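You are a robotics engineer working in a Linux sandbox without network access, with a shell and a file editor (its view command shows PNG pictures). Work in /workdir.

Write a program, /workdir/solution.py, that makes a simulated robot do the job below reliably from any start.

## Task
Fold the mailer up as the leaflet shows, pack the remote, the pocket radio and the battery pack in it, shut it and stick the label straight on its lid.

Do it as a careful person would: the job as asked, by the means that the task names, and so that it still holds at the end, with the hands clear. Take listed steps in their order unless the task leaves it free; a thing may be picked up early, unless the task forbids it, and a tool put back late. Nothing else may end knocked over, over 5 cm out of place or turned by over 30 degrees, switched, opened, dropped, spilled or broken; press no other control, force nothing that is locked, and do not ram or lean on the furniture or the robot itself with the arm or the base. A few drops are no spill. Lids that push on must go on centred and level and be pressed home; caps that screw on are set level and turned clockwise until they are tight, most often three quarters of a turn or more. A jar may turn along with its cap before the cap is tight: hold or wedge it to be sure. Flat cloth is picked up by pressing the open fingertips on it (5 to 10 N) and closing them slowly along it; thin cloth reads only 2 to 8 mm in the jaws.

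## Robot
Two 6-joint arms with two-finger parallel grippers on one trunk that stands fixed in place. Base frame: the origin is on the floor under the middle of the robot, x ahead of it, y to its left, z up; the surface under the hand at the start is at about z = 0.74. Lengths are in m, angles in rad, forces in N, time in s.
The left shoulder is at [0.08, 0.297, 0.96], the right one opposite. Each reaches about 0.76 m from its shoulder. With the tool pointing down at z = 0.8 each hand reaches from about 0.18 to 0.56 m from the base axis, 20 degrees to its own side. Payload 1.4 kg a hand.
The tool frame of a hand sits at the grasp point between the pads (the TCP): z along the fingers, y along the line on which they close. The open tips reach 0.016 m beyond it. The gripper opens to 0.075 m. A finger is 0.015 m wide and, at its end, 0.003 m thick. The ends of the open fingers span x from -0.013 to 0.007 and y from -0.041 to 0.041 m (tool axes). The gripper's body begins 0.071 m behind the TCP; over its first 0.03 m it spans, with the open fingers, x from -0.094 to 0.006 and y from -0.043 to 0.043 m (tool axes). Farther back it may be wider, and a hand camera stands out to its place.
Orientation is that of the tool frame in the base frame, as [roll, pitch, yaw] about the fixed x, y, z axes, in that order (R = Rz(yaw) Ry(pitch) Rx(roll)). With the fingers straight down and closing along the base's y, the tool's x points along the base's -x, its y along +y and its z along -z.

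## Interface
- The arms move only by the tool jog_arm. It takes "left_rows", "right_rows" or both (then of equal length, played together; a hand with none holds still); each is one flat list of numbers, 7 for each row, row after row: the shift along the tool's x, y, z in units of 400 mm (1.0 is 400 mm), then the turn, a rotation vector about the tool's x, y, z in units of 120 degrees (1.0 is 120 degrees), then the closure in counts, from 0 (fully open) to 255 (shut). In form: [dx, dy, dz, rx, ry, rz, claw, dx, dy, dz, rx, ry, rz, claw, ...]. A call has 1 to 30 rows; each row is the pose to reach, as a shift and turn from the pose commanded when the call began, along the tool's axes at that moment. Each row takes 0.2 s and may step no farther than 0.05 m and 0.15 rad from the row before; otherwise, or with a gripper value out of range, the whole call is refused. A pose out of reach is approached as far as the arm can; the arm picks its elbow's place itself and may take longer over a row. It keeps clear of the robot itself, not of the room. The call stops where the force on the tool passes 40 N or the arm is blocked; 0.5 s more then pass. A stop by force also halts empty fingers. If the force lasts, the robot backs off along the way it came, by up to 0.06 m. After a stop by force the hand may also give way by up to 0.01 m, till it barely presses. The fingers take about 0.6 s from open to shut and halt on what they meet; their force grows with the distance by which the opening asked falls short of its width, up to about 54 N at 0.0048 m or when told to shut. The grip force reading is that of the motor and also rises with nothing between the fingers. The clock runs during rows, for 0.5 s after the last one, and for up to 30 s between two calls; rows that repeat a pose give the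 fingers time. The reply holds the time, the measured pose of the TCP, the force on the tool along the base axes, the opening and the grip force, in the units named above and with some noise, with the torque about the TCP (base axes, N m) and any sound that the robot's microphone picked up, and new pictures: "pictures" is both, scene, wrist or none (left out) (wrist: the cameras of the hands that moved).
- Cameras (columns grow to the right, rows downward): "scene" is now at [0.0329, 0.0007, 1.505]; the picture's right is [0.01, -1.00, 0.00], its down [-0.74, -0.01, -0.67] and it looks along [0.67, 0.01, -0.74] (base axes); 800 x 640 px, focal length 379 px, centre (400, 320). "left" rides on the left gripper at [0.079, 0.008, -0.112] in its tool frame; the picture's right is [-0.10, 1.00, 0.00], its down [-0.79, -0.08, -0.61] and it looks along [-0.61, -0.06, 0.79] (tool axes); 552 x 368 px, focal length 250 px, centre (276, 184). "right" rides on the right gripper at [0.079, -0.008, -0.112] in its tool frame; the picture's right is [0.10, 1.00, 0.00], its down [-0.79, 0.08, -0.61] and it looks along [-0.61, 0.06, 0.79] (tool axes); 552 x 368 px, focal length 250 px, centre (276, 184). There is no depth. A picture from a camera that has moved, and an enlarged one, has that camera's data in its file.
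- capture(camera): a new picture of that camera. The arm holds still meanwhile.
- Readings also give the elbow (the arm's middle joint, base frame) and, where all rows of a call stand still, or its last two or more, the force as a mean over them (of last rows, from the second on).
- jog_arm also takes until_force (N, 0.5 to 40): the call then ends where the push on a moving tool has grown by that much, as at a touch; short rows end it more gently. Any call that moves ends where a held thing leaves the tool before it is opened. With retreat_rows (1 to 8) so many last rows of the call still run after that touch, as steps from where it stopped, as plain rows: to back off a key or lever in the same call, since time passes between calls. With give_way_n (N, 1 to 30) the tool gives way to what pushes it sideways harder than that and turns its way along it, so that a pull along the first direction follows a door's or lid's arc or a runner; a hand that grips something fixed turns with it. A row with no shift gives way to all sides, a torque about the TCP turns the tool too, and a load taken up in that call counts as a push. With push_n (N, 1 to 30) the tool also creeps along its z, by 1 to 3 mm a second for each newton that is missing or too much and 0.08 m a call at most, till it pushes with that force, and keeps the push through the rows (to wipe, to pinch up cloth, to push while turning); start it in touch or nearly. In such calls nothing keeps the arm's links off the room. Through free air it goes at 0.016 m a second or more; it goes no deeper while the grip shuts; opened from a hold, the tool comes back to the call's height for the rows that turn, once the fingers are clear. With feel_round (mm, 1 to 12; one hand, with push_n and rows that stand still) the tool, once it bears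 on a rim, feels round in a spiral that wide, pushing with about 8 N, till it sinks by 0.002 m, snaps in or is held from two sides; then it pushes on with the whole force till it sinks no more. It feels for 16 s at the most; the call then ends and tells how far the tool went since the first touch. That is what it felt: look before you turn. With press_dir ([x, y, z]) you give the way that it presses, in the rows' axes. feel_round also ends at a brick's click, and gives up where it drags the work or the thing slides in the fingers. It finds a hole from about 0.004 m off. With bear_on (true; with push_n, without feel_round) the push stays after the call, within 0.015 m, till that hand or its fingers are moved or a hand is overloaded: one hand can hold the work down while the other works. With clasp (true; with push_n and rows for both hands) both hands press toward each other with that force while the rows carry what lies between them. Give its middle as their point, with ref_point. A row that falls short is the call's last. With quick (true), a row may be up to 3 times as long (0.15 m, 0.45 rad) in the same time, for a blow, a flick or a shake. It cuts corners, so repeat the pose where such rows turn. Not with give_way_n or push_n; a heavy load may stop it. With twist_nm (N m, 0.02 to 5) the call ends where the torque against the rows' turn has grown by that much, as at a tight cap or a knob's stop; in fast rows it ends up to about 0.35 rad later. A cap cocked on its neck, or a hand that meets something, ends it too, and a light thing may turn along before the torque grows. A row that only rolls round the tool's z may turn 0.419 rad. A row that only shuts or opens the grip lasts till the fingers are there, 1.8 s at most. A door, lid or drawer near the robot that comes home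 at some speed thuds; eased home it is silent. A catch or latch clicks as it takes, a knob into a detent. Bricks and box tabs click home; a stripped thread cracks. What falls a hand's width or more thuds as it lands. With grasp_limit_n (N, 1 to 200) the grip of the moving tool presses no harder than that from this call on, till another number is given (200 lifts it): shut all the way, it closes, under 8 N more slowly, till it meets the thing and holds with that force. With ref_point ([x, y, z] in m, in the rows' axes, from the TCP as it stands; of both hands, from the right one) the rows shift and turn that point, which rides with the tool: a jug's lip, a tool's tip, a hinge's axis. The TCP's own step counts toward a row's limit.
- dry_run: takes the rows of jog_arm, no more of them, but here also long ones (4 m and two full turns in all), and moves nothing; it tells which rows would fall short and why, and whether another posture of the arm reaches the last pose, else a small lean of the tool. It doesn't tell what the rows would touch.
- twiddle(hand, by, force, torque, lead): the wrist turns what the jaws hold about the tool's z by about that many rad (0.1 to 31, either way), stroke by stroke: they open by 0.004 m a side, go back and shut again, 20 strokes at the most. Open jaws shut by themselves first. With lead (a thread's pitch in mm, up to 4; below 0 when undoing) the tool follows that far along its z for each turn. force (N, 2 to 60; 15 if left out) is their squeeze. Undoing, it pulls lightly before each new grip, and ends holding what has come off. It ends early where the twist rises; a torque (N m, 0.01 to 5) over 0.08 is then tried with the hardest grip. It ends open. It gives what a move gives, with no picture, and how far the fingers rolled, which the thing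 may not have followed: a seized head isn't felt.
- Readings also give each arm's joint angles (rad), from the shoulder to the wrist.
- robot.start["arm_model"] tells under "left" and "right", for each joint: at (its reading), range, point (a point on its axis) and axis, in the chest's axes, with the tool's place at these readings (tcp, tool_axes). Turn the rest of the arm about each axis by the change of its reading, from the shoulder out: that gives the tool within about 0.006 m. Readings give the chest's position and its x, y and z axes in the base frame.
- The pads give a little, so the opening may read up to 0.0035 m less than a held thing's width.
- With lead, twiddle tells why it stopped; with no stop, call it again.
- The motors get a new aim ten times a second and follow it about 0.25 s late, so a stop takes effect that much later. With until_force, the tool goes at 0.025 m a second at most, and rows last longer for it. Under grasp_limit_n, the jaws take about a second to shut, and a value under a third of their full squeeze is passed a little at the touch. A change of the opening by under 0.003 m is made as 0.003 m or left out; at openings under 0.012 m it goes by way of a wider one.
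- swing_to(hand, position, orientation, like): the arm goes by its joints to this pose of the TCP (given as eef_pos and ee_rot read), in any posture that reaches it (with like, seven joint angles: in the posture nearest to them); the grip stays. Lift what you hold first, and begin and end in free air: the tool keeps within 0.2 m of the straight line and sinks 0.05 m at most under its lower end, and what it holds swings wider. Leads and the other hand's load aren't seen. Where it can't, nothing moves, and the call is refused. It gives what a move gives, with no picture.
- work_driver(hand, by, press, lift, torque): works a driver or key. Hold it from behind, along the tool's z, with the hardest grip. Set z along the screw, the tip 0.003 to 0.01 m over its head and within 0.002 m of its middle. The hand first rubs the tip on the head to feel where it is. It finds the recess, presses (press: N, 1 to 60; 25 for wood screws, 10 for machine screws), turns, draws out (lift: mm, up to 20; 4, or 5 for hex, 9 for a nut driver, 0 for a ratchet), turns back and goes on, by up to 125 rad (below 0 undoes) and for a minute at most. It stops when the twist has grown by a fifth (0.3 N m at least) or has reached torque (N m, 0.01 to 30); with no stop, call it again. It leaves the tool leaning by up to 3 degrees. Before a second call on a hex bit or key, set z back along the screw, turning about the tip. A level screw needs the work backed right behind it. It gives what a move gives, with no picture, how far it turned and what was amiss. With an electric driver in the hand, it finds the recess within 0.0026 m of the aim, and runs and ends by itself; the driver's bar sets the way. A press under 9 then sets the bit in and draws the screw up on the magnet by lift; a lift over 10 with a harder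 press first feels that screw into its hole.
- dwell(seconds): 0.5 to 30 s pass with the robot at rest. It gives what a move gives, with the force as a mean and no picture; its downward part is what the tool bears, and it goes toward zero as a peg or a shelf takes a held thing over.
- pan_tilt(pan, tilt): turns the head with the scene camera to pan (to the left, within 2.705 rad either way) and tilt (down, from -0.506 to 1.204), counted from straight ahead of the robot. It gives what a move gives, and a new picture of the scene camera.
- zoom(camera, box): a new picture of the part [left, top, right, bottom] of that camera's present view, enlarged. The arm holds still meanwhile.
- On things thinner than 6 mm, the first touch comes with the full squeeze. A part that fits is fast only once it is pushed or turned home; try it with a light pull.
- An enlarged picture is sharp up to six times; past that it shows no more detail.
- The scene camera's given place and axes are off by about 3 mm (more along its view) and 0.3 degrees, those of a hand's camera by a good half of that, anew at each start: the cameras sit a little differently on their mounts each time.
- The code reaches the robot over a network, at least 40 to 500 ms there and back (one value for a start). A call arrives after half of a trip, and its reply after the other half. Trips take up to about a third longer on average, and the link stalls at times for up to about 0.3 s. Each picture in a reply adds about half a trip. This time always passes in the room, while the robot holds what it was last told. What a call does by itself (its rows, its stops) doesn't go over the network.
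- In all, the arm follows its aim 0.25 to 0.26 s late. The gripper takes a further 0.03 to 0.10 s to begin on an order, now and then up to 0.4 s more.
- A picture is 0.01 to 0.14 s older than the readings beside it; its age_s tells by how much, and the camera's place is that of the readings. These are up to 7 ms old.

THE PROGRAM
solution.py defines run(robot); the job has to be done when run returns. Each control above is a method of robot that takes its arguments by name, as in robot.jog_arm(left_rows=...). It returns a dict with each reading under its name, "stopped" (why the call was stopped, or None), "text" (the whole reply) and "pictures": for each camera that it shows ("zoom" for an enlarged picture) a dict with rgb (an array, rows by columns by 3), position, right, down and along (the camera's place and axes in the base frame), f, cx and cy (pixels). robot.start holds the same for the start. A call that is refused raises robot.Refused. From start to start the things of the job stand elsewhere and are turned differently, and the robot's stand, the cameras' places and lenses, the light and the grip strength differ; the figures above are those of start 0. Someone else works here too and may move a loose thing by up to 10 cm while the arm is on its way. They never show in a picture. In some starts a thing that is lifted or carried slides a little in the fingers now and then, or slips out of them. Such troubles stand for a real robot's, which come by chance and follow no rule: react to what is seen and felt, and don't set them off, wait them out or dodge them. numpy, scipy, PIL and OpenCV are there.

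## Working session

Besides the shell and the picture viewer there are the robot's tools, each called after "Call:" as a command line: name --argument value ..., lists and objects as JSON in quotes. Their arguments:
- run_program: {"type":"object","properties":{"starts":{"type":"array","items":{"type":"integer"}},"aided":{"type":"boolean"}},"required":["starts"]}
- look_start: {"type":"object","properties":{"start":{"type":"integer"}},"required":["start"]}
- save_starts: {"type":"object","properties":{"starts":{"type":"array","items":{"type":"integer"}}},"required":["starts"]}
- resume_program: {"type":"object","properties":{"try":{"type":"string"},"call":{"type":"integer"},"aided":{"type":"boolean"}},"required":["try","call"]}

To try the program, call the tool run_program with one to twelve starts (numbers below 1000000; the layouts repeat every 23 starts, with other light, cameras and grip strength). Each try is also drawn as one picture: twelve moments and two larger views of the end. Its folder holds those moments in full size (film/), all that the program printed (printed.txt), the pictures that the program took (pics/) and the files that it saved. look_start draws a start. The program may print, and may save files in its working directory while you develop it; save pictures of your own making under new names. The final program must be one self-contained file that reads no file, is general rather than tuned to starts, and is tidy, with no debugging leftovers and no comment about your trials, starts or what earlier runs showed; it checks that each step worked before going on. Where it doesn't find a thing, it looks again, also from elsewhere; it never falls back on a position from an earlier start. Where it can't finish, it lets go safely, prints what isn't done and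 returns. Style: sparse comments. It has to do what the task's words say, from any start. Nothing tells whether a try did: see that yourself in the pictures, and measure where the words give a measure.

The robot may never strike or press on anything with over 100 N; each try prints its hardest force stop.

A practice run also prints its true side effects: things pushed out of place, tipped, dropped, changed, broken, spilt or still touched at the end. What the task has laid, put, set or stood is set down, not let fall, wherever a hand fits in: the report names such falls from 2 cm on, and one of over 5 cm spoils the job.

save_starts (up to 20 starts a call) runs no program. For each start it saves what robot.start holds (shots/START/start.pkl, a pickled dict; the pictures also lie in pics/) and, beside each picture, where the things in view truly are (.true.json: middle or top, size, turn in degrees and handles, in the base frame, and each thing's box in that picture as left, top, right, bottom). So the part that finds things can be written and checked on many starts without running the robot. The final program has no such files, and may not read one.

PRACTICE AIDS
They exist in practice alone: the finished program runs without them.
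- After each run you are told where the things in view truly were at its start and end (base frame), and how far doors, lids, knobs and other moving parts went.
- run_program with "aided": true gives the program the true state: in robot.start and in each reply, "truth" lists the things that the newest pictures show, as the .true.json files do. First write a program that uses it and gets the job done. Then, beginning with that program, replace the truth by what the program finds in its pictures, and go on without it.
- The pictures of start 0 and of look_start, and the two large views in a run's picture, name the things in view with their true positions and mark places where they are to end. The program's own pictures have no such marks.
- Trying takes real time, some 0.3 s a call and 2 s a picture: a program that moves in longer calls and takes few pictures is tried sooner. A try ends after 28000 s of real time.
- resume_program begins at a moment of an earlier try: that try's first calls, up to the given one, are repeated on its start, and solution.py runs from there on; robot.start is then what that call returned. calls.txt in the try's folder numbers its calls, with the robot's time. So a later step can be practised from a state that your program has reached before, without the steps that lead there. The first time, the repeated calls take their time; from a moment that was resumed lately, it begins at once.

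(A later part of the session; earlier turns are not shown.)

```bash
cd /workdir && cat build.py && wc -l src/* && cat src/a_core.py src/b_model.py
```

```text
import sys,glob,pickle,base64,zlib
parts=[open(f).read() for f in sorted(glob.glob('src/[a-w]_*.py'))]
if len(sys.argv)>1:
    parts.append(open('src/x_dev.py').read())
    if len(sys.argv)>2:
        raw=open(sys.argv[2],'rb').read(); print('resume at call',pickle.loads(raw)['calls'])
        parts.append('STATE = %r\n'%base64.b64encode(zlib.compress(raw)))
    parts.append(open(sys.argv[1]).read())
s=''.join(parts); compile(s,'solution.py','exec'); open('solution.py','w').write(s)
   96 src/a_core.py
   91 src/b_model.py
  250 src/c_robot.py
  135 src/d_see.py
   94 src/e_survey.py
   59 src/x_dev.py
  725 total
import numpy as np
import cv2
from scipy.optimize import least_squares
from scipy.spatial.transform import Rotation

HANDS = ('left', 'right')
UP = np.array([0.0, 0.0, 1.0])
rad = np.radians


def vec(*a):
    return np.array(a, float)


def unit(v):
    v = np.asarray(v, float)
    return v / np.linalg.norm(v)


def rot(v):
    return cv2.Rodrigues(np.asarray(v, float))[0]


def rotvec(R):
    return Rotation.from_matrix(R).as_rotvec()


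def pose(R=np.eye(3), p=(0, 0, 0)):
    T = np.eye(4)
    T[:3, :3], T[:3, 3] = R, p
    return T


def inv(T):
    return pose(T[:3, :3].T, -T[:3, :3].T @ T[:3, 3])


def apply(T, P):
    return np.asarray(P, float) @ T[:3, :3].T + T[:3, 3]


def hinge(point, axis, angle):
    R = rot(np.asarray(axis, float) * angle)
    return pose(R, point - R @ point)


def blend(A, B, t):
    R = rot(rotvec(B[:3, :3] @ A[:3, :3].T) * t) @ A[:3, :3]
    return pose(R, A[:3, 3] + (B[:3, 3] - A[:3, 3]) * t)


def apart(A, B):
    return np.linalg.norm(A[:3, 3] - B[:3, 3]), np.linalg.norm(rotvec(A[:3, :3].T @ B[:3, :3]))


def wrap(a, period=2 * np.pi):
    return (a + period / 2) % period - period / 2


def read_pose(reply, hand):
    return pose(Rotation.from_euler('xyz', reply[hand + '_ee_rot']).as_matrix(), reply[hand + '_eef_pos'])


class Chain:
    """Kinematics of one arm, in the base frame."""
    JOINTS = [0, 1, 3, 4, 5, 6]

    def __init__(self, start, hand):
        m = start['arm_model'][hand]
        chest = pose(np.array(start['chest axes']).T, start['chest position'])
        pick = lambda key: np.array(m[key], float)[self.JOINTS]
        self.at, self.range = pick('at'), pick('range')
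        self.point = apply(chest, pick('point'))
        self.axis = np.array([unit(chest[:3, :3] @ a) for a in pick('axis')])
        self.tool = chest @ pose(Rotation.from_matrix(np.array(m['tool_axes']).T).as_matrix(), m['tcp'])

    def frames(self, q):
        T, points, axes = np.eye(4), [], []
        for p, a, d in zip(self.point, self.axis, q - self.at):
            points.append(T[:3, :3] @ p + T[:3, 3])
            axes.append(T[:3, :3] @ a)
            T = T @ hinge(p, a, d)
        return T @ self.tool, np.array(points), np.array(axes)

    def solve(self, goal, q, margin=0.0, offset=0.0):
        lo, hi = self.range[:, 0] + margin + offset, self.range[:, 1] - margin + offset
        q = np.clip(q, lo, hi)
        for _ in range(60):
            T, points, axes = self.frames(q)
            e = np.r_[goal[:3, 3] - T[:3, 3], 0.2 * rotvec(goal[:3, :3] @ T[:3, :3].T)]
            if np.linalg.norm(e) < 1e-4:
                break
            J = np.vstack([np.cross(axes, T[:3, 3] - points).T, 0.2 * axes.T])
            step = np.linalg.solve(J.T @ J + 2e-5 * np.eye(6), J.T @ e)
            q = np.clip(q + step * min(1.0, 0.4 / np.abs(step).max()), lo, hi)
        return q, np.linalg.norm(e)


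# ---------------------------------------------------------------- the mailer
CARD = 0.003


def mirrored(half):
    return half + [(-x, y) for x, y in half[::-1]]


def make_panels():
    """name: (parent, point on the crease, axis, outline), in the flat blank's frame (lid toward +y)."""
    notch = [(10.2 * np.cos(a), -129.3 + 10.2 * np.sin(a)) for a in rad([75, 45, 20, 0])]
    round_ = [(65.5 + 22 * np.cos(a), 291 + 22 * np.sin(a)) for a in rad([0, 22, 45, 68, 90])]
    ear = [(100, 67.5), (157, 67.5), (160.4, 71), (160.4, 110.8), (134, 124.8), (100, 127.2)]
    wing = [(92.3, 131.4), (104.7, 134), (117.8, 142), (130, 155), (140, 170), (148, 184.5), (148, 227), (92.3, 246.7)]
    table = {
        'base': (None, (0, 0), (1, 0), mirrored([(103.2, -64), (103.2, 64)])),
        'front': ('base', (0, -64), (-1, 0), mirrored(notch + [(100, -129.3), (100, -64)])),
        'back': ('base', (0, 64), (1, 0), mirrored([(100, 64), (100, 129.2)])),
        'lid': ('back', (0, 129.2), (1, 0), mirrored([(92.3, 129.2), (92.3, 253.3)])),
        'flap': ('lid', (0, 253.3), (1, 0), mirrored([(87.5, 253.3)] + round_))}
    for side, s in (('L', -1), ('R', 1)):
        for name, parent, x, outline in (
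                ('fear', 'front', 100, [(x, -y) for x, y in ear[::-1]]),
                ('bear', 'back', 100, ear),
                ('wing', 'lid', 92.3, wing),
                ('outer', 'base', 103.2, [(103.2, -65.5), (168.2, -65.5), (168.2, 65.5), (103.2, 65.5)]),
                ('top', 'outer' + side, 168.2, [(168.2, -61.5), (175, -61.4), (175, 61.4), (168.2, 61.5)]),
                ('inner', 'top' + side, 175, [(175, -61.4), (238.6, -58.5), (238.6, 58.5), (175, 61.4)])):
            table[name + side] = (parent, (s * x, 0), (0, -s), [(s * a, b) for a, b in outline[::s]])
    return {n: (p, vec(*c, 500 * CARD) / 1000, vec(*a, 0), np.array(o) / 1000) for n, (p, c, a, o) in table.items()}


PANELS = make_panels()


def panel_frames(B, angles):
    F = {}
    for name, (parent, point, axis, _) in PANELS.items():
        F[name] = B if parent is None else F[parent] @ hinge(point, axis, rad(angles.get(name, 0.0)))
    return F


def inside(poly, P):
    a, b = poly, np.roll(poly, -1, 0)
    x, y = P[:, :1], P[:, 1:2]
    with np.errstate(divide='ignore', invalid='ignore'):
        cross = ((a[:, 1] > y) != (b[:, 1] > y)) & (x < a[:, 0] + (y - a[:, 1]) * (b[:, 0] - a[:, 0]) / (b[:, 1] - a[:, 1]))
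    return cross.sum(1) % 2 == 1


def make_rims(step=0.005):
    """Per panel: points along its outline, their outward normals, and whether the rim is a cut edge."""
    rims = {}
    for name, (_, _, _, poly) in PANELS.items():
        P, N = [], []
        for a, b in zip(poly, np.roll(poly, -1, 0)):
            n = max(1, int(np.linalg.norm(b - a) / step))
            P += [a + (b - a) * (i + 0.5) / n for i in range(n)]
            N += [unit([b[1] - a[1], a[0] - b[0]])] * n
        P, N = np.array(P), np.array(N)
        cut = ~np.any([inside(o[3], P + 0.001 * N) for o in PANELS.values()], 0)
        rims[name] = (np.c_[P, np.zeros(len(P))], np.c_[N, np.zeros(len(P))], cut)
    return rims


RIMS = make_rims()


class View:
    """A picture and its camera."""

    def __init__(self, pic, T=None):
        self.rgb, self.f, self.c = pic['rgb'], pic['f'], vec(pic['cx'] - 0.5, pic['cy'] - 0.5)
        R = Rotation.from_matrix(np.array([pic['right'], pic['down'], pic['along']]).T).as_matrix()
        self.T = pose(R, pic['position']) if T is None else T
        self.h, self.w = self.rgb.shape[:2]

    def project(self, P, T=None):
        Q = apply(inv(self.T if T is None else T), P)
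        return Q[..., :2] / np.maximum(Q[..., 2:], 0.01) * self.f + self.c

    def on_plane(self, uv, z):
        uv = np.asarray(uv, float)
        d = np.concatenate([(uv - self.c) / self.f, np.ones(uv.shape[:-1] + (1,))], -1) @ self.T[:3, :3].T
        return self.T[:3, 3] + d * (z - self.T[2, 3]) / d[..., 2:]

    def sample(self, image, uv):
        uv = uv.astype(np.float32)
        return cv2.remap(image, uv[..., 0], uv[..., 1], cv2.INTER_LINEAR, borderMode=cv2.BORDER_REPLICATE)
```

```bash
cd /workdir && cat src/c_robot.py
```

```text
# ---------------------------------------------------------------- the robot
TABLE = 0.74
TIP = 0.016
OPEN, SHUT = 0, 255
LAG = vec(2.8, 6.0, 5.0, 2.6, 3.6, 3.8) / 1000


class Trouble(Exception):
    pass


def claw_for(gap):
    return float(np.clip(255 * (1 - gap / 0.075), 0, 255))


def tool_at(tip, along, x_hint):
    """Tool pose with the shut fingertips at tip, the fingers along `along` and the camera toward x_hint."""
    z = unit(along)
    x = unit(x_hint - z * (z @ x_hint))
    return pose(np.array([x, np.cross(z, x), z]).T, tip - TIP * z)


def heading(azimuth, tilt):
    """Unit vector that leans from straight down by tilt toward azimuth (degrees)."""
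    a, t = rad(azimuth), rad(tilt)
    return vec(np.sin(t) * np.cos(a), np.sin(t) * np.sin(a), -np.cos(t))


def shifted(T, d):
    return pose(T[:3, :3], T[:3, 3] + d)


def hand_hulls(gap):
    """Convex pieces of the gripper, in the tool frame."""
    def slabs(*cuts):
        return np.array([(x, y, z) for z, xs, ys in cuts for x in xs for y in ys]) / 1000
    h, out = 500 * gap, []
    for s in (-1, 1):
        cuts = [(15, (-6, 6.5), (s * h, s * (h + 2.5))), (-15, (-35, 7), (s * h, s * (h + 8))),
                (-58, (-78, 7), (s * (h + 3), s * (h + 27))), (-76, (-94, 7), (s * (h + 3), s * (h + 27)))]
        out += [slabs(*cuts[:2]), slabs(*cuts[1:])]
    return out + [slabs((-68, (-94, 7), (-45, 45)), (-98, (-94, 7), (-45, 45))),
                  slabs((-98, (-92, -15), (-29, 29)), (-160, (-73, -15), (-29, 29))),
                  slabs((-117, (-15, 75), (-12, 12)), (-127, (-15, 75), (-12, 12))),
                  slabs((-104, (72, 100), (-20, 20)), (-136, (72, 100), (-20, 20)))]


class Arm:
    """One arm, with a model of how its true pose differs from its readings."""

    def __init__(self, start, hand):
        self.hand, self.side = hand, 1 if hand == 'left' else -1
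        self.chain = Chain(start, hand)
        self.error = np.zeros(12)
        self.q = self.chain.at
        self.order = read_pose(start, hand)
        self.lead = np.zeros(6)
        self.claw = claw_for(start[hand + '_finger_gap'])
        self.mount = inv(self.order) @ View(start['pictures'][hand]).T
        self.camera, self.sights, self.fingertips = self.mount, [], []
        self.read(start)
        self.aim_q = self.q

    def read(self, reply):
        seed = np.array(reply[self.hand + '_joint angles'])[Chain.JOINTS]
        self.q = self.chain.solve(read_pose(reply, self.hand), seed, -0.1)[0]
        self.gap, self.force = reply[self.hand + '_finger_gap'], np.array(reply[self.hand + '_wrist_force'])

    def stand(self, e):
        return pose(rot(e[:3]), e[3:6] + self.chain.point[0] - rot(e[:3]) @ self.chain.point[0])

    def true(self, q, e=None):
        e = self.error if e is None else e
        return self.stand(e) @ self.chain.frames(q + e[6:12])[0]

    def joints_for(self, T, seed, margin=0.02):
        off = self.error[6:12]
        q, miss = self.chain.solve(inv(self.stand(self.error)) @ T, seed + off, margin, off)
        return q - off, miss

    @property
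    def now(self):
        return self.true(self.q)

    @property
    def aim(self):
        return self.true(self.aim_q)

    @property
    def tip(self):
        return apply(self.now, [0, 0, TIP])

    def calibrate(self):
        """Fit the error model, and the camera's place on the hand, to the camera poses seen so far."""
        spread = np.r_[[0.015] * 3, [0.015] * 3, 0.008, 0.008, 0.008, 0.08, 0.008, 0.08]

        def misfit(x):
            camera = self.mount @ pose(rot(x[12:15]), x[15:])
            out = [x[:12] / spread, x[12:15] / 0.003, x[15:] / 0.002]
            for point, ray in self.fingertips:
                seen = apply(inv(camera), point)
                out.append((seen[:2] / seen[2] - ray) / 0.002)
            for q, T, W in self.sights:
                D = inv(T) @ self.true(q, x) @ camera
                out.append(W @ np.r_[rotvec(D[:3, :3]), D[:3, 3]])
            return np.concatenate(out)
        fit = least_squares(misfit, np.r_[self.error, np.zeros(6)], loss='soft_l1', f_scale=2.0)
        self.error = fit.x[:12]
        self.camera = self.mount @ pose(rot(fit.x[12:15]), fit.x[15:])
        return fit.fun[18 + 2 * len(self.fingertips):].reshape(-1, 6)


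class Robot:
    def __init__(self, robot):
        self.robot, self.calls = robot, 0
        self.left, self.right = (Arm(robot.start, h) for h in HANDS)
        self.arms = (self.left, self.right)
        self.head_fix = np.eye(4)
        self.head = View(robot.start['pictures']['scene'])
        self.heard = []

    def call(self, name, **args):
        self.calls += 1
        self.reply = getattr(self.robot, name)(**args)
        self.odd(name)
        if 'left_eef_pos' in self.reply:
            for arm in self.arms:
                arm.read(self.reply)
        return self.reply

    def odd(self, name):
        lines = [l for l in self.reply['text'].split('\n') if l and not l.startswith(('clock', 'left_', 'right_', 'chest', 'head pan', 'left joints', 'right joints')) and 'cx and cy' not in l]
        if lines:
            print('  !', self.calls, name, lines)

    def swing(self, arm, T):
        q, miss = arm.joints_for(T, arm.chain.at)
        self.note_miss(arm, miss, -2)
        P = arm.chain.frames(q)[0]
        self.call('swing_to', hand=arm.hand, position=P[:3, 3].tolist(), orientation=Rotation.from_matrix(P[:3, :3]).as_euler('xyz').tolist(),
                  like=np.insert(q, 2, 0).tolist())
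        arm.aim_q, arm.order, arm.lead = q, P, np.zeros(6)

    def turn_head(self, target):
        d = target - self.head.T[:3, 3]
        tilt = min(1.2, np.arctan2(-d[2], np.hypot(d[0], d[1])))
        self.head = View(self.call('pan_tilt', pan=float(np.arctan2(d[1], d[0])), tilt=float(tilt))['pictures']['scene'])
        return self.head

    def overview(self, points=None, margin=0.1):
        """A picture of the head camera, enlarged round the given points."""
        if points is None:
            view = View(self.call('capture', camera='scene')['pictures']['scene'])
        else:
            uv = self.head.project(points, self.head_fix @ self.head.T)
            middle, size = (uv.max(0) + uv.min(0)) / 2, np.ptp(uv, axis=0) * (1 + 2 * margin)
            half = np.clip(max(size[0] / 10, size[1] / 8), 13.4, 79) * vec(5, 4)
            middle = np.clip(middle, half, vec(self.head.w, self.head.h) - half)
            view = View(self.call('zoom', camera='scene', box=[int(round(b)) for b in np.r_[middle - half, middle + half]])['pictures']['zoom'])
        view.T = self.head_fix @ self.head.T
        return view

    def hand_view(self, arm, reply=None):
        reply = reply or self.call('capture', camera=arm.hand)
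        return View(reply['pictures'][arm.hand], arm.now @ arm.camera)

    def play(self, plans, **options):
        """Run rows given per arm as lists of (joint angles, claw)."""
        count = max(len(p) for p in plans.values())
        pieces = -(-count // 30)
        size = -(-count // pieces)
        pictures = options.pop('pictures', 'none')
        for first in range(0, count, size):
            args = {}
            for arm, plan in plans.items():
                rows, origin = [], inv(arm.order)
                for i in range(first, min(count, first + size)):
                    q, arm.claw = plan[min(i, len(plan) - 1)]
                    arm.lead = np.clip(arm.lead + (q - arm.aim_q) / 0.004, -1, 1)
                    arm.aim_q, arm.order = q, arm.chain.frames(q + LAG * arm.lead)[0]
                    D = origin @ arm.order
                    rows += [*(D[:3, 3] / 0.4), *(rotvec(D[:3, :3]) / rad(120)), arm.claw]
                args[arm.hand + '_rows'] = [float(r) for r in rows]
            reply = self.call('jog_arm', pictures=pictures if first + size >= count else 'none', **args, **options)
            if reply['stopped']:
                for arm in plans:
                    arm.aim_q, arm.order, arm.lead = arm.q, arm.chain.frames(arm.q)[0], np.zeros(6)
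                break
        return reply

    def move(self, ways, speed=0.15, rest=0, **options):
        """Move along straight pieces. ways: per arm a list of poses, or of (pose, claw); the lists run in step."""
        ways = {a: [w if isinstance(w, tuple) else (w, None) for w in (way if isinstance(way, list) else [way])]
                for a, way in ways.items()}
        plans = {a: [(a.aim_q, a.claw)] for a in ways}
        for k in range(max(len(w) for w in ways.values())):
            legs, n = {}, 1
            for arm, way in ways.items():
                q, claw = plans[arm][-1]
                here = arm.true(q)
                goal, new = way[k] if k < len(way) else (here, None)
                d, a = apart(here, goal)
                n = max(n, int(np.ceil(max(d / (0.2 * speed), a / min(0.11, 1.3 * speed)) - 1e-6)))
                legs[arm] = here, goal, claw, claw if new is None else new
            for arm, (here, goal, claw, new) in legs.items():
                for i in range(1, n + 1):
                    q, miss = arm.joints_for(blend(here, goal, i / n), plans[arm][-1][0])
                    self.note_miss(arm, miss, k)
                    plans[arm].append((q, claw + (new - claw) * i / n))
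        return self.play({a: p[1:] + [p[-1]] * rest for a, p in plans.items()}, **options)

    def note_miss(self, arm, miss, k):
        if miss > 0.003:
            print('out of reach', arm.hand, k, round(miss, 3))

    def travel(self, goals, **options):
        """Move by the joints, through free air."""
        ends = {}
        for arm, goal in goals.items():
            goal, claw = goal if isinstance(goal, tuple) else (goal, arm.claw)
            q, miss = arm.joints_for(goal, arm.chain.at)
            self.note_miss(arm, miss, -1)
            ends[arm] = q, claw
        n = 1
        while True:
            plans = {a: [(a.aim_q + (q - a.aim_q) * i / n, claw) for i in range(n + 1)] for a, (q, claw) in ends.items()}
            worst = 0.0
            for arm, plan in plans.items():
                T = [arm.true(q) for q, _ in plan]
                worst = max([worst] + [max(np.divide(apart(A, B), (0.04, 0.11))) for A, B in zip(T, T[1:])])
            if worst <= 1:
                return self.play({a: p[1:] for a, p in plans.items()}, **options)
            n = max(n + 1, int(n * worst))

    def grip(self, claws, **options):
        return self.play({a: [(a.aim_q, c)] for a, c in claws.items()}, **options)

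    def settle(self, goals, within=0.001, tries=3):
        """Trim the aim until the hands are at their goals."""
        for _ in range(tries):
            ways = {}
            for arm, goal in goals.items():
                e = apply(goal, [0, 0, TIP]) - arm.tip
                if np.linalg.norm(e) > within:
                    ways[arm] = shifted(arm.aim, 0.7 * e * min(1, 0.01 / np.linalg.norm(e)))
            if not ways:
                return
            self.move(ways)
```

```bash
cd /workdir && cat src/d_see.py src/e_survey.py src/x_dev.py tmp/ik.py
```

```text
# ---------------------------------------------------------------- seeing
def tints(view):
    """Brownness, log brightness, and a brownness that blurs evenly across edges."""
    if not hasattr(view, 'tints'):
        im = cv2.GaussianBlur(view.rgb.astype(np.float32), (0, 0), 0.8)
        total = im.sum(2) + 20
        warm = im[..., 0] - im[..., 2]
        view.tints = warm / total, np.log(total), warm / np.percentile(total[::4, ::4], 85)
    return view.tints


def robot_mask(view, arms, grow=5):
    """Where the arms and hands lie in a picture."""
    mask = np.zeros((view.h, view.w), np.uint8)
    ball = np.array([unit(p) for p in np.array(np.meshgrid(*[[-1, 0, 1]] * 3)).reshape(3, -1).T if p.any()])
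    for arm in arms:
        T = arm.now
        joints = apply(arm.stand(arm.error), arm.chain.frames(arm.q + arm.error[6:])[1])
        hulls = [apply(T, h) for h in hand_hulls(arm.gap)]
        if np.linalg.norm(view.T[:3, 3] - apply(T, arm.camera[:3, 3])) < 0.03:
            hulls = hulls[:5]
        else:
            hulls += [np.vstack([joints[i] + r * ball, joints[j] + r * ball])
                      for i, j, r in ((1, 2, 0.055), (2, 3, 0.06), (3, 4, 0.055), (4, 5, 0.055))]
        for hull in hulls:
            hull = hull[apply(inv(view.T), hull)[:, 2] > 0.015]
            if len(hull) > 2:
                cv2.fillConvexPoly(mask, cv2.convexHull(np.clip(view.project(hull), -9000, 9000).astype(np.int32)), 1)
    return cv2.dilate(mask, np.ones((2 * grow + 1,) * 2, np.uint8)).astype(np.float32)


def flat_outline():
    P, N = (np.vstack([r[i][r[2]] for r in RIMS.values()]) for i in (0, 1))
    keep = ~np.any([inside(p[3], (P + 0.006 * N)[:, :2]) for p in PANELS.values()], 0) & (abs(P[:, 0]) < 0.238)
    P, N = list(P[keep]), list(N[keep])
    for sx in (-1, 1):
        for y in (-0.053, -0.010, 0.0, 0.010, 0.053):
            P, N = P + [vec(sx * 0.2386, y, 0)], N + [vec(sx, 0, 0)]
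    return np.array(P), np.array(N)


FLAT = flat_outline()


def edge_search(view, image, uv, n, reach, mask):
    """Strongest fall of `image` along each normal: its offset and its strength."""
    s = np.arange(-reach, reach + 0.1, 0.5)
    U = uv[:, None] + n[:, None] * s[:, None]
    g = view.sample(image, U - n[:, None]) - view.sample(image, U + n[:, None])
    g *= (view.sample(mask, U) < 0.01) & (U > 3).all(-1) & (U < [view.w - 4, view.h - 4]).all(-1)
    g *= (view.sample(mask, uv[:, None]) < 0.01) & (uv > 3).all(1)[:, None] & (uv < [view.w - 4, view.h - 4]).all(1)[:, None]
    best = g.max(1)
    w = np.maximum(g - 0.5 * best[:, None], 0) * (abs(s - s[g.argmax(1)][:, None]) < 2.1) + 1e-9
    return (w * s).sum(1) / w.sum(1), best


def image_normals(view, P, along, out, T=None):
    uv = view.project(P, T)
    t = view.project(P + 0.001 * along, T) - uv
    n = np.c_[t[:, 1], -t[:, 0]] / (np.linalg.norm(t, axis=1)[:, None] + 1e-9)
    return uv, n * np.where(((view.project(P + 0.001 * out, T) - uv) * n).sum(1) < 0, -1, 1)[:, None]


def camera_from_blank(view, B, mask, reaches, doubt):
    """The camera's pose that fits the flat blank's outline; also its covariance and the share that fits."""
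    P, N = apply(B, FLAT[0] + [0, 0, CARD]), FLAT[1] @ B[:3, :3].T
    T = view.T
    for reach in reaches:
        E = P - np.outer(((T[:3, 3] - P) * N).sum(1) > 0, UP * CARD / 4)
        uv, n = image_normals(view, E, np.cross(UP, N), N, T)
        offset, strength = edge_search(view, tints(view)[2], uv, n, reach, mask)
        ok = (strength > 0.03) & (apply(inv(T), E)[:, 2] > 0.03)
        if ok.sum() < 30:
            return T, np.eye(6), 0.0
        E, goal, n = E[ok], (uv + n * offset[:, None])[ok], n[ok]

        def misfit(x):
            moved = T @ pose(rot(x[:3]), x[3:6])
            D = inv(view.T) @ moved
            return np.r_[((view.project(E, moved) - goal) * n).sum(1) + x[6],
                         rotvec(D[:3, :3]) / doubt[0], D[:3, 3] / doubt[1], x[6] / 0.15]
        fit = least_squares(misfit, np.zeros(7), loss='cauchy', f_scale=max(0.7, reach / 6), max_nfev=15)
        T = T @ pose(rot(fit.x[:3]), fit.x[3:6])
    return T, np.linalg.inv(fit.jac.T @ fit.jac)[:6, :6], np.mean(abs(fit.fun[:-7]) < 1.2)


def top_view(view, image, z, step):
    """Resample a picture on a level plane; rows run along the base's x, columns along its y."""
    x, y = np.meshgrid(np.arange(0.0, 0.95, step), np.arange(-0.75, 0.85, step), indexing='ij')
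    uv = view.project(np.stack([x, y, np.full_like(x, z)], -1)).astype(np.float32)
    return cv2.remap(image, uv[..., 0], uv[..., 1], cv2.INTER_LINEAR), lambda r, c: vec(r * step, c * step - 0.75)


def flat_pose(x, y, yaw):
    return pose(rot([0, 0, yaw]), (x, y, TABLE))


def yaw_of(T):
    return np.arctan2(T[1, 0], T[0, 0])


def find_blank(view, mask):
    """Rough pose of the flat blank, by matching its shape with the brown in the picture."""
    step, half = 0.004, 90
    brown = tints(view)[0]
    score, place = top_view(view, (np.clip((brown - 0.10) / 0.04, -1, 1) * (1 - mask)).astype(np.float32), TABLE, step)
    score = cv2.copyMakeBorder(score, half, half, half, half, cv2.BORDER_CONSTANT, value=0)
    best = (-1, None)
    for yaw in rad(np.arange(0, 360, 3)):
        shape = np.zeros((2 * half + 1,) * 2, np.uint8)
        for panel in PANELS.values():
            cv2.fillPoly(shape, [np.round((panel[3] @ rot([0, 0, yaw])[:2, :2].T)[:, ::-1] / step + half).astype(np.int32)], 1)
        template = 2.0 * shape - cv2.dilate(shape, np.ones((9, 9), np.uint8))
        _, value, _, (c, r) = cv2.minMaxLoc(cv2.matchTemplate(score, template.astype(np.float32), cv2.TM_CCORR))
        best = max(best, (value / abs(template).sum(), flat_pose(*place(r, c), yaw)), key=lambda b: b[0])
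    return best[1] if best[0] > 0.4 else None


def find_fingertips(arm, views):
    """Where the open fingertips show in a hand camera, from pictures with different backgrounds."""
    bright = np.percentile([v.rgb.astype(np.float32).sum(2) for v in views], 75, axis=0).astype(np.float32)
    found = []
    for s in (-1, 1):
        point = vec(0.006, s * (arm.gap / 2 + 0.001), 0.0145)
        grid = np.stack(np.meshgrid(np.arange(-12, 12, 0.2), np.arange(-9, 12, 0.2)), -1) + views[0].project(point, arm.mount)
        patch = views[0].sample(bright, grid)
        dark = patch < (np.percentile(patch[-15:], 10) + np.median(patch[:10])) / 2
        _, labels = cv2.connectedComponents(dark.astype(np.uint8))
        finger = labels == np.bincount(labels[-1][dark[-1]], minlength=1).argmax()
        top = np.argmax(finger.sum(1) >= 8)
        if 0 < top < 90:
            found.append((point, vec(grid[top:top + 5][finger[top:top + 5], 0].mean(), grid[top, 0, 1])))
    return [(point, (uv - views[0].c) / views[0].f) for point, uv in found]


# ---------------------------------------------------------------- getting ready
def rest_pose(arm):
    return tool_at(vec(0.2, arm.side * (0.47 if arm.side > 0 else 0.42), 0.98), -UP, vec(-1, -0.8 * arm.side, 0))


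def corners(B, angles):
    F = panel_frames(B, angles)
    return np.vstack([apply(F[n], np.c_[p[3], np.zeros(len(p[3]))]) for n, p in PANELS.items()])


def azimuth_from(arm, point):
    d = point - arm.chain.point[0]
    return np.degrees(np.arctan2(d[1], d[0]))


class Job:
    def __init__(self, robot):
        self.bot = Robot(robot)
        self.left, self.right = self.bot.arms
        self.B, self.angles = None, {}

    def at(self, x, y, z):
        """A point given in mm in the mailer's frame."""
        return apply(self.B, vec(x, y, z) / 1000)

    def tool(self, tip, azimuth, tilt, roll=0.0):
        """Tool pose in the mailer's frame; at roll 0 the camera trails under the hand, at 90 it is on its left."""
        T = tool_at(vec(*tip) / 1000, heading(azimuth, tilt), heading(azimuth, tilt - 90))
        return self.B @ T @ pose(rot([0, 0, rad(roll)]))

    def tip_of(self, arm):
        return apply(inv(self.B), arm.tip) * 1000

    def park(self, *arms):
        self.bot.travel({a: rest_pose(a) for a in arms or self.bot.arms})

    def survey(self):
        """Find the blank, and level the head camera on it."""
        bot = self.bot
        self.park()
        for target in (vec(0.44, 0, TABLE), vec(0.44, 0.25, TABLE), vec(0.44, -0.25, TABLE)):
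            view = bot.turn_head(target)
            B = find_blank(view, robot_mask(view, bot.arms))
            if B is None:
                continue
            view = bot.overview(corners(B, {}))
            mask = robot_mask(view, bot.arms, 15)
            T, _, share = camera_from_blank(view, B, mask, (40, 25, 15, 8, 4, 3), (0.1, 0.1))
            if share > 0.6:
                seen = view.T @ inv(T) @ B
                self.B = flat_pose(*view.on_plane(view.project(seen[:3, 3]), TABLE)[:2], yaw_of(seen))
                bot.head_fix = self.B @ inv(seen)
                print('blank', self.B[:3, 3], np.degrees(yaw_of(self.B)), 'fix', seen[:3, 3] - self.B[:3, 3], np.degrees(rotvec(bot.head_fix[:3, :3])), share)
                return
        raise Trouble('the flat mailer was not found')

    def sight(self, arm, view, reaches, doubt):
        T, cov, share = camera_from_blank(view, self.B, robot_mask(view, self.bot.arms, 8), reaches, doubt)
        if share > 0.75:
            cov = cov + np.diag([0.002 ** 2] * 3 + [0.0005 ** 2] * 3)
            return arm.q, T, np.linalg.cholesky(np.linalg.inv(cov)).T

    def learn_arm(self, arm):
        """Look at the blank from several postures and fit the arm's errors."""
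        bot, views = self.bot, []
        middle = apply(self.B, [0, 0.05, 0]) * 0.5 + vec(0.4, 0, TABLE) * 0.5
        for dx, dy, z, tilt, swing, roll in ((-0.04, 0.10, 0.95, 0, 0, 0), (0.02, 0.02, 0.90, 15, 15, 50), (0.03, -0.06, 0.87, 30, 0, 85),
                                             (-0.08, -0.04, 0.85, 10, -25, 30), (-0.09, 0.08, 0.86, 10, -30, -40),
                                             (0.0, 0.05, 0.85, 25, 10, -85), (0.06, 0.11, 0.88, 20, -20, -45), (-0.02, 0.0, 0.92, 12, 20, 0)):
            tip = vec(middle[0] + dx, middle[1] + arm.side * dy, z)
            azimuth = azimuth_from(arm, tip)
            reach = np.linalg.norm((tip - arm.chain.point[0])[:2])
            out = heading(azimuth, 90)
            along = rot(out * rad(swing * arm.side)) @ heading(azimuth, max(tilt, 250 * (reach - 0.44)))
            T = tool_at(tip, along, -out) @ pose(rot([0, 0, rad(roll * arm.side)]))
            view = bot.hand_view(arm, bot.travel({arm: (T, OPEN)}, pictures='wrist'))
            views.append(view)
            sight = self.sight(arm, view, (36, 28, 20, 12, 8, 5, 3) if len(arm.sights) < 2 else (12, 8, 5, 3), (0.2, 0.03))
            if sight:
                arm.sights.append(sight)
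                arm.calibrate()
        arm.fingertips = find_fingertips(arm, views)
        misfit = arm.calibrate()
        print(arm.hand, len(arm.sights), len(arm.fingertips), 'rms', misfit.std(), 'base', arm.error[:6] * 1e3, np.degrees(arm.error[6:]), 'cam', (inv(arm.mount) @ arm.camera)[:3, 3] * 1e3)
        if len(arm.sights) < 4:
            raise Trouble(f'the {arm.hand} hand camera did not see the mailer')

    def get_ready(self):
        self.survey()
        for arm in self.bot.arms:
            self.learn_arm(arm)
            self.park(arm)


import pickle as _pickle
from PIL import Image as _Image
def save(name, obj):
    _pickle.dump(obj, open(name + '.pkl', 'wb'))
def savepic(name, pic):
    _Image.fromarray(pic['rgb'] if isinstance(pic, dict) else pic).save(name + '.png')
np.set_printoptions(precision=4, suppress=True, linewidth=160)
import base64 as _b64, zlib as _zlib
def checkpoint(job, name):
    bot = job.bot
    def plain(o):
        return {k: v for k, v in o.__dict__.items() if k not in ('robot', 'bot', 'left', 'right', 'arms', 'chain', 'reply', 'head', 'arm', 'view')}
    save('ck_' + name, dict(job=plain(job), bot=plain(bot), arms=[plain(a) for a in bot.arms], chains=[a.chain.__dict__ for a in bot.arms],
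                            head={k: v for k, v in bot.head.__dict__.items() if k not in ('rgb', 'tints')}, calls=bot.calls))
    print('CHECKPOINT', name, 'call', bot.calls, 'clock', bot.reply.get('clock'))
def restore(robot):
    d = _pickle.loads(_zlib.decompress(_b64.b64decode(STATE)))
    def make(cls, dd):
        o = cls.__new__(cls); o.__dict__.update(dd); return o
    job = make(Job, d['job']); bot = job.bot = make(Robot, d['bot']); bot.robot = robot
    bot.arms = tuple(make(Arm, a) for a in d['arms']); bot.left, bot.right = job.left, job.right = bot.arms
    for a, c in zip(bot.arms, d['chains']): a.chain = make(Chain, c)
    bot.head = make(View, d['head']); bot.reply = robot.start
    return job
def truth(reply):
    return {t['name'].replace('mailer ', ''): t for t in reply.get('truth', [])}
def tell(job, reply=None):
    T = truth(reply or job.bot.reply)
    m = T.get('mailer')
    print('   TRUE', m and (m['centre'], m['yaw'], m['tilt']), {n: t['now'] for n, t in T.items() if t.get('now')})
_shots = []
def snap(job, name, size=0.2):
    v = job.bot.overview(apply(job.B, [[x, y, z] for x in (-size, size) for y in (-0.12, 0.15) for z in (0, 0.15)]), 0.0)
    print('SNAP', len(_shots), name); tell(job)
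    im = v.rgb.copy(); cv2.putText(im, f'{len(_shots)} {name}', (8, 28), 0, 0.9, (255, 255, 0), 2)
    _shots.append(cv2.resize(im, (500, 400), interpolation=cv2.INTER_AREA))
    S = _shots + [0 * _shots[0]] * (-len(_shots) % 3)
    savepic('sheet', np.vstack([np.hstack(S[i:i + 3]) for i in range(0, len(S), 3)]))
    save(f'snap{len(_shots) - 1}', dict(view={k: x for k, x in v.__dict__.items() if k != 'tints'}, truth=job.bot.reply.get('truth'), B=job.B,
         arms=[dict(q=a.q, gap=a.gap) for a in job.bot.arms]))
    return v
def st(job, tag=''):
    r = job.bot.reply
    print(tag, *[f"{a.hand[0]} tip {job.tip_of(a).round(1)} aim {(apply(inv(job.B) @ a.aim, [0, 0, TIP]) * 1e3).round(1)} F {a.force} gap {a.gap}" for a in job.bot.arms], r['stopped'] or '',
          [l for l in r['text'].split('\n') if 'sound' in l or 'heard' in l or 'click' in l] or '')
def wsnap(job, arm, name, box=None):
    if box: v = job.bot.call('zoom', camera=arm.hand, box=box)['pictures']['zoom']['rgb']
    else: v = job.bot.hand_view(arm).rgb
    print('SNAP', len(_shots), name); tell(job)
    im = np.zeros((400, 500, 3), np.uint8); im[:333] = cv2.resize(v, (500, 333), interpolation=cv2.INTER_AREA)
    cv2.putText(im, f'{len(_shots)} {name}', (8, 370), 0, 0.9, (255, 255, 0), 2)
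    _shots.append(im)
    S = _shots + [0 * _shots[0]] * (-len(_shots) % 3)
    savepic('sheet', np.vstack([np.hstack(S[i:i + 3]) for i in range(0, len(S), 3)]))
def s1(job, a, tag=''):
    r = job.bot.reply; T = truth(r); m = T.get('mailer')
    print(tag, a.hand[0], job.tip_of(a).round(1), 'aim', (apply(inv(job.B) @ a.aim, [0, 0, TIP]) * 1e3).round(1), 'F', a.force, m and (m['centre'], m['yaw'], m['tilt']), {n: t['now'] for n, t in T.items() if t.get('now')})
import glob,pickle,zlib,base64
for f in sorted(glob.glob('src/[a-x]_*.py')): exec(open(f).read())
def load(ck):
    global STATE
    STATE=base64.b64encode(zlib.compress(open(ck,'rb').read()))
    class R: start={}
    return restore(R)
def chk(job,arm,T,tag=''):
    q,m=arm.joints_for(T,arm.chain.at); r=arm.chain.range
    print(tag,arm.hand,q.round(2),'miss %.3f'%m,'margin %.2f'%np.minimum(q-r[:,0],r[:,1]-q).min(),'cam',(apply(inv(job.B)@T,[.085,0,-.12])*1e3).round(0))
```

```bash
cd /workdir && ls . runs runs/* | head -120; ls start0/pics; ls tmp
```

```text
.:
build.py
pics
runs
shots
solution.py
src
start0
tmp

runs:
002_start0
003_start0
004_start0
005_start5
005_start7
006_start5
007_start5
008_start5

runs/002_start0:
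calls.txt
film
film.png
pics
printed.txt
solution.py
z0.png
z1.png
z2.png
z3.png
z4.png
z5.png
z6.png

runs/003_start0:
calls.txt
film
film.png
g0.png
g1.png
g2.png
g3.png
log.pkl
pics
printed.txt
solution.py

runs/004_start0:
calls.txt
film
film.png
g0.png
g1.png
g2.png
g3.png
log.pkl
pics
printed.txt
solution.py
w0.png

runs/005_start5:
calls.txt
ck_ready.pkl
film
film.png
pics
printed.txt
solution.py

runs/005_start7:
calls.txt
ck_ready.pkl
film
film.png
pics
printed.txt
solution.py

runs/006_start5:
calls.txt
ck_ready.pkl
ck_up.pkl
film
film.png
pics
printed.txt
sheet.png
snap0.pkl
snap1.pkl
snap2.pkl
snap3.pkl
solution.py

runs/007_start5:
calls.txt
film
film.png
pics
printed.txt
sheet.png
solution.py

runs/008_start5:
calls.txt
film
film.png
pics
printed.txt
sheet.png
solution.py
000_left.json
000_left.png
000_right.json
000_right.png
000_scene.json
000_scene.png
all.png
cal1.pkl
cal1.py
cal2.py
cal3.py
cal4.py
e1.py
e2.py
e3.py
e4.py
e5.py
e6.py
g.py
ik.py
piv.py
reach.py
rect.png
rect.py
sum.py
t1.py
t2.py
t3.py
t4.py
v.png
v2.png
```

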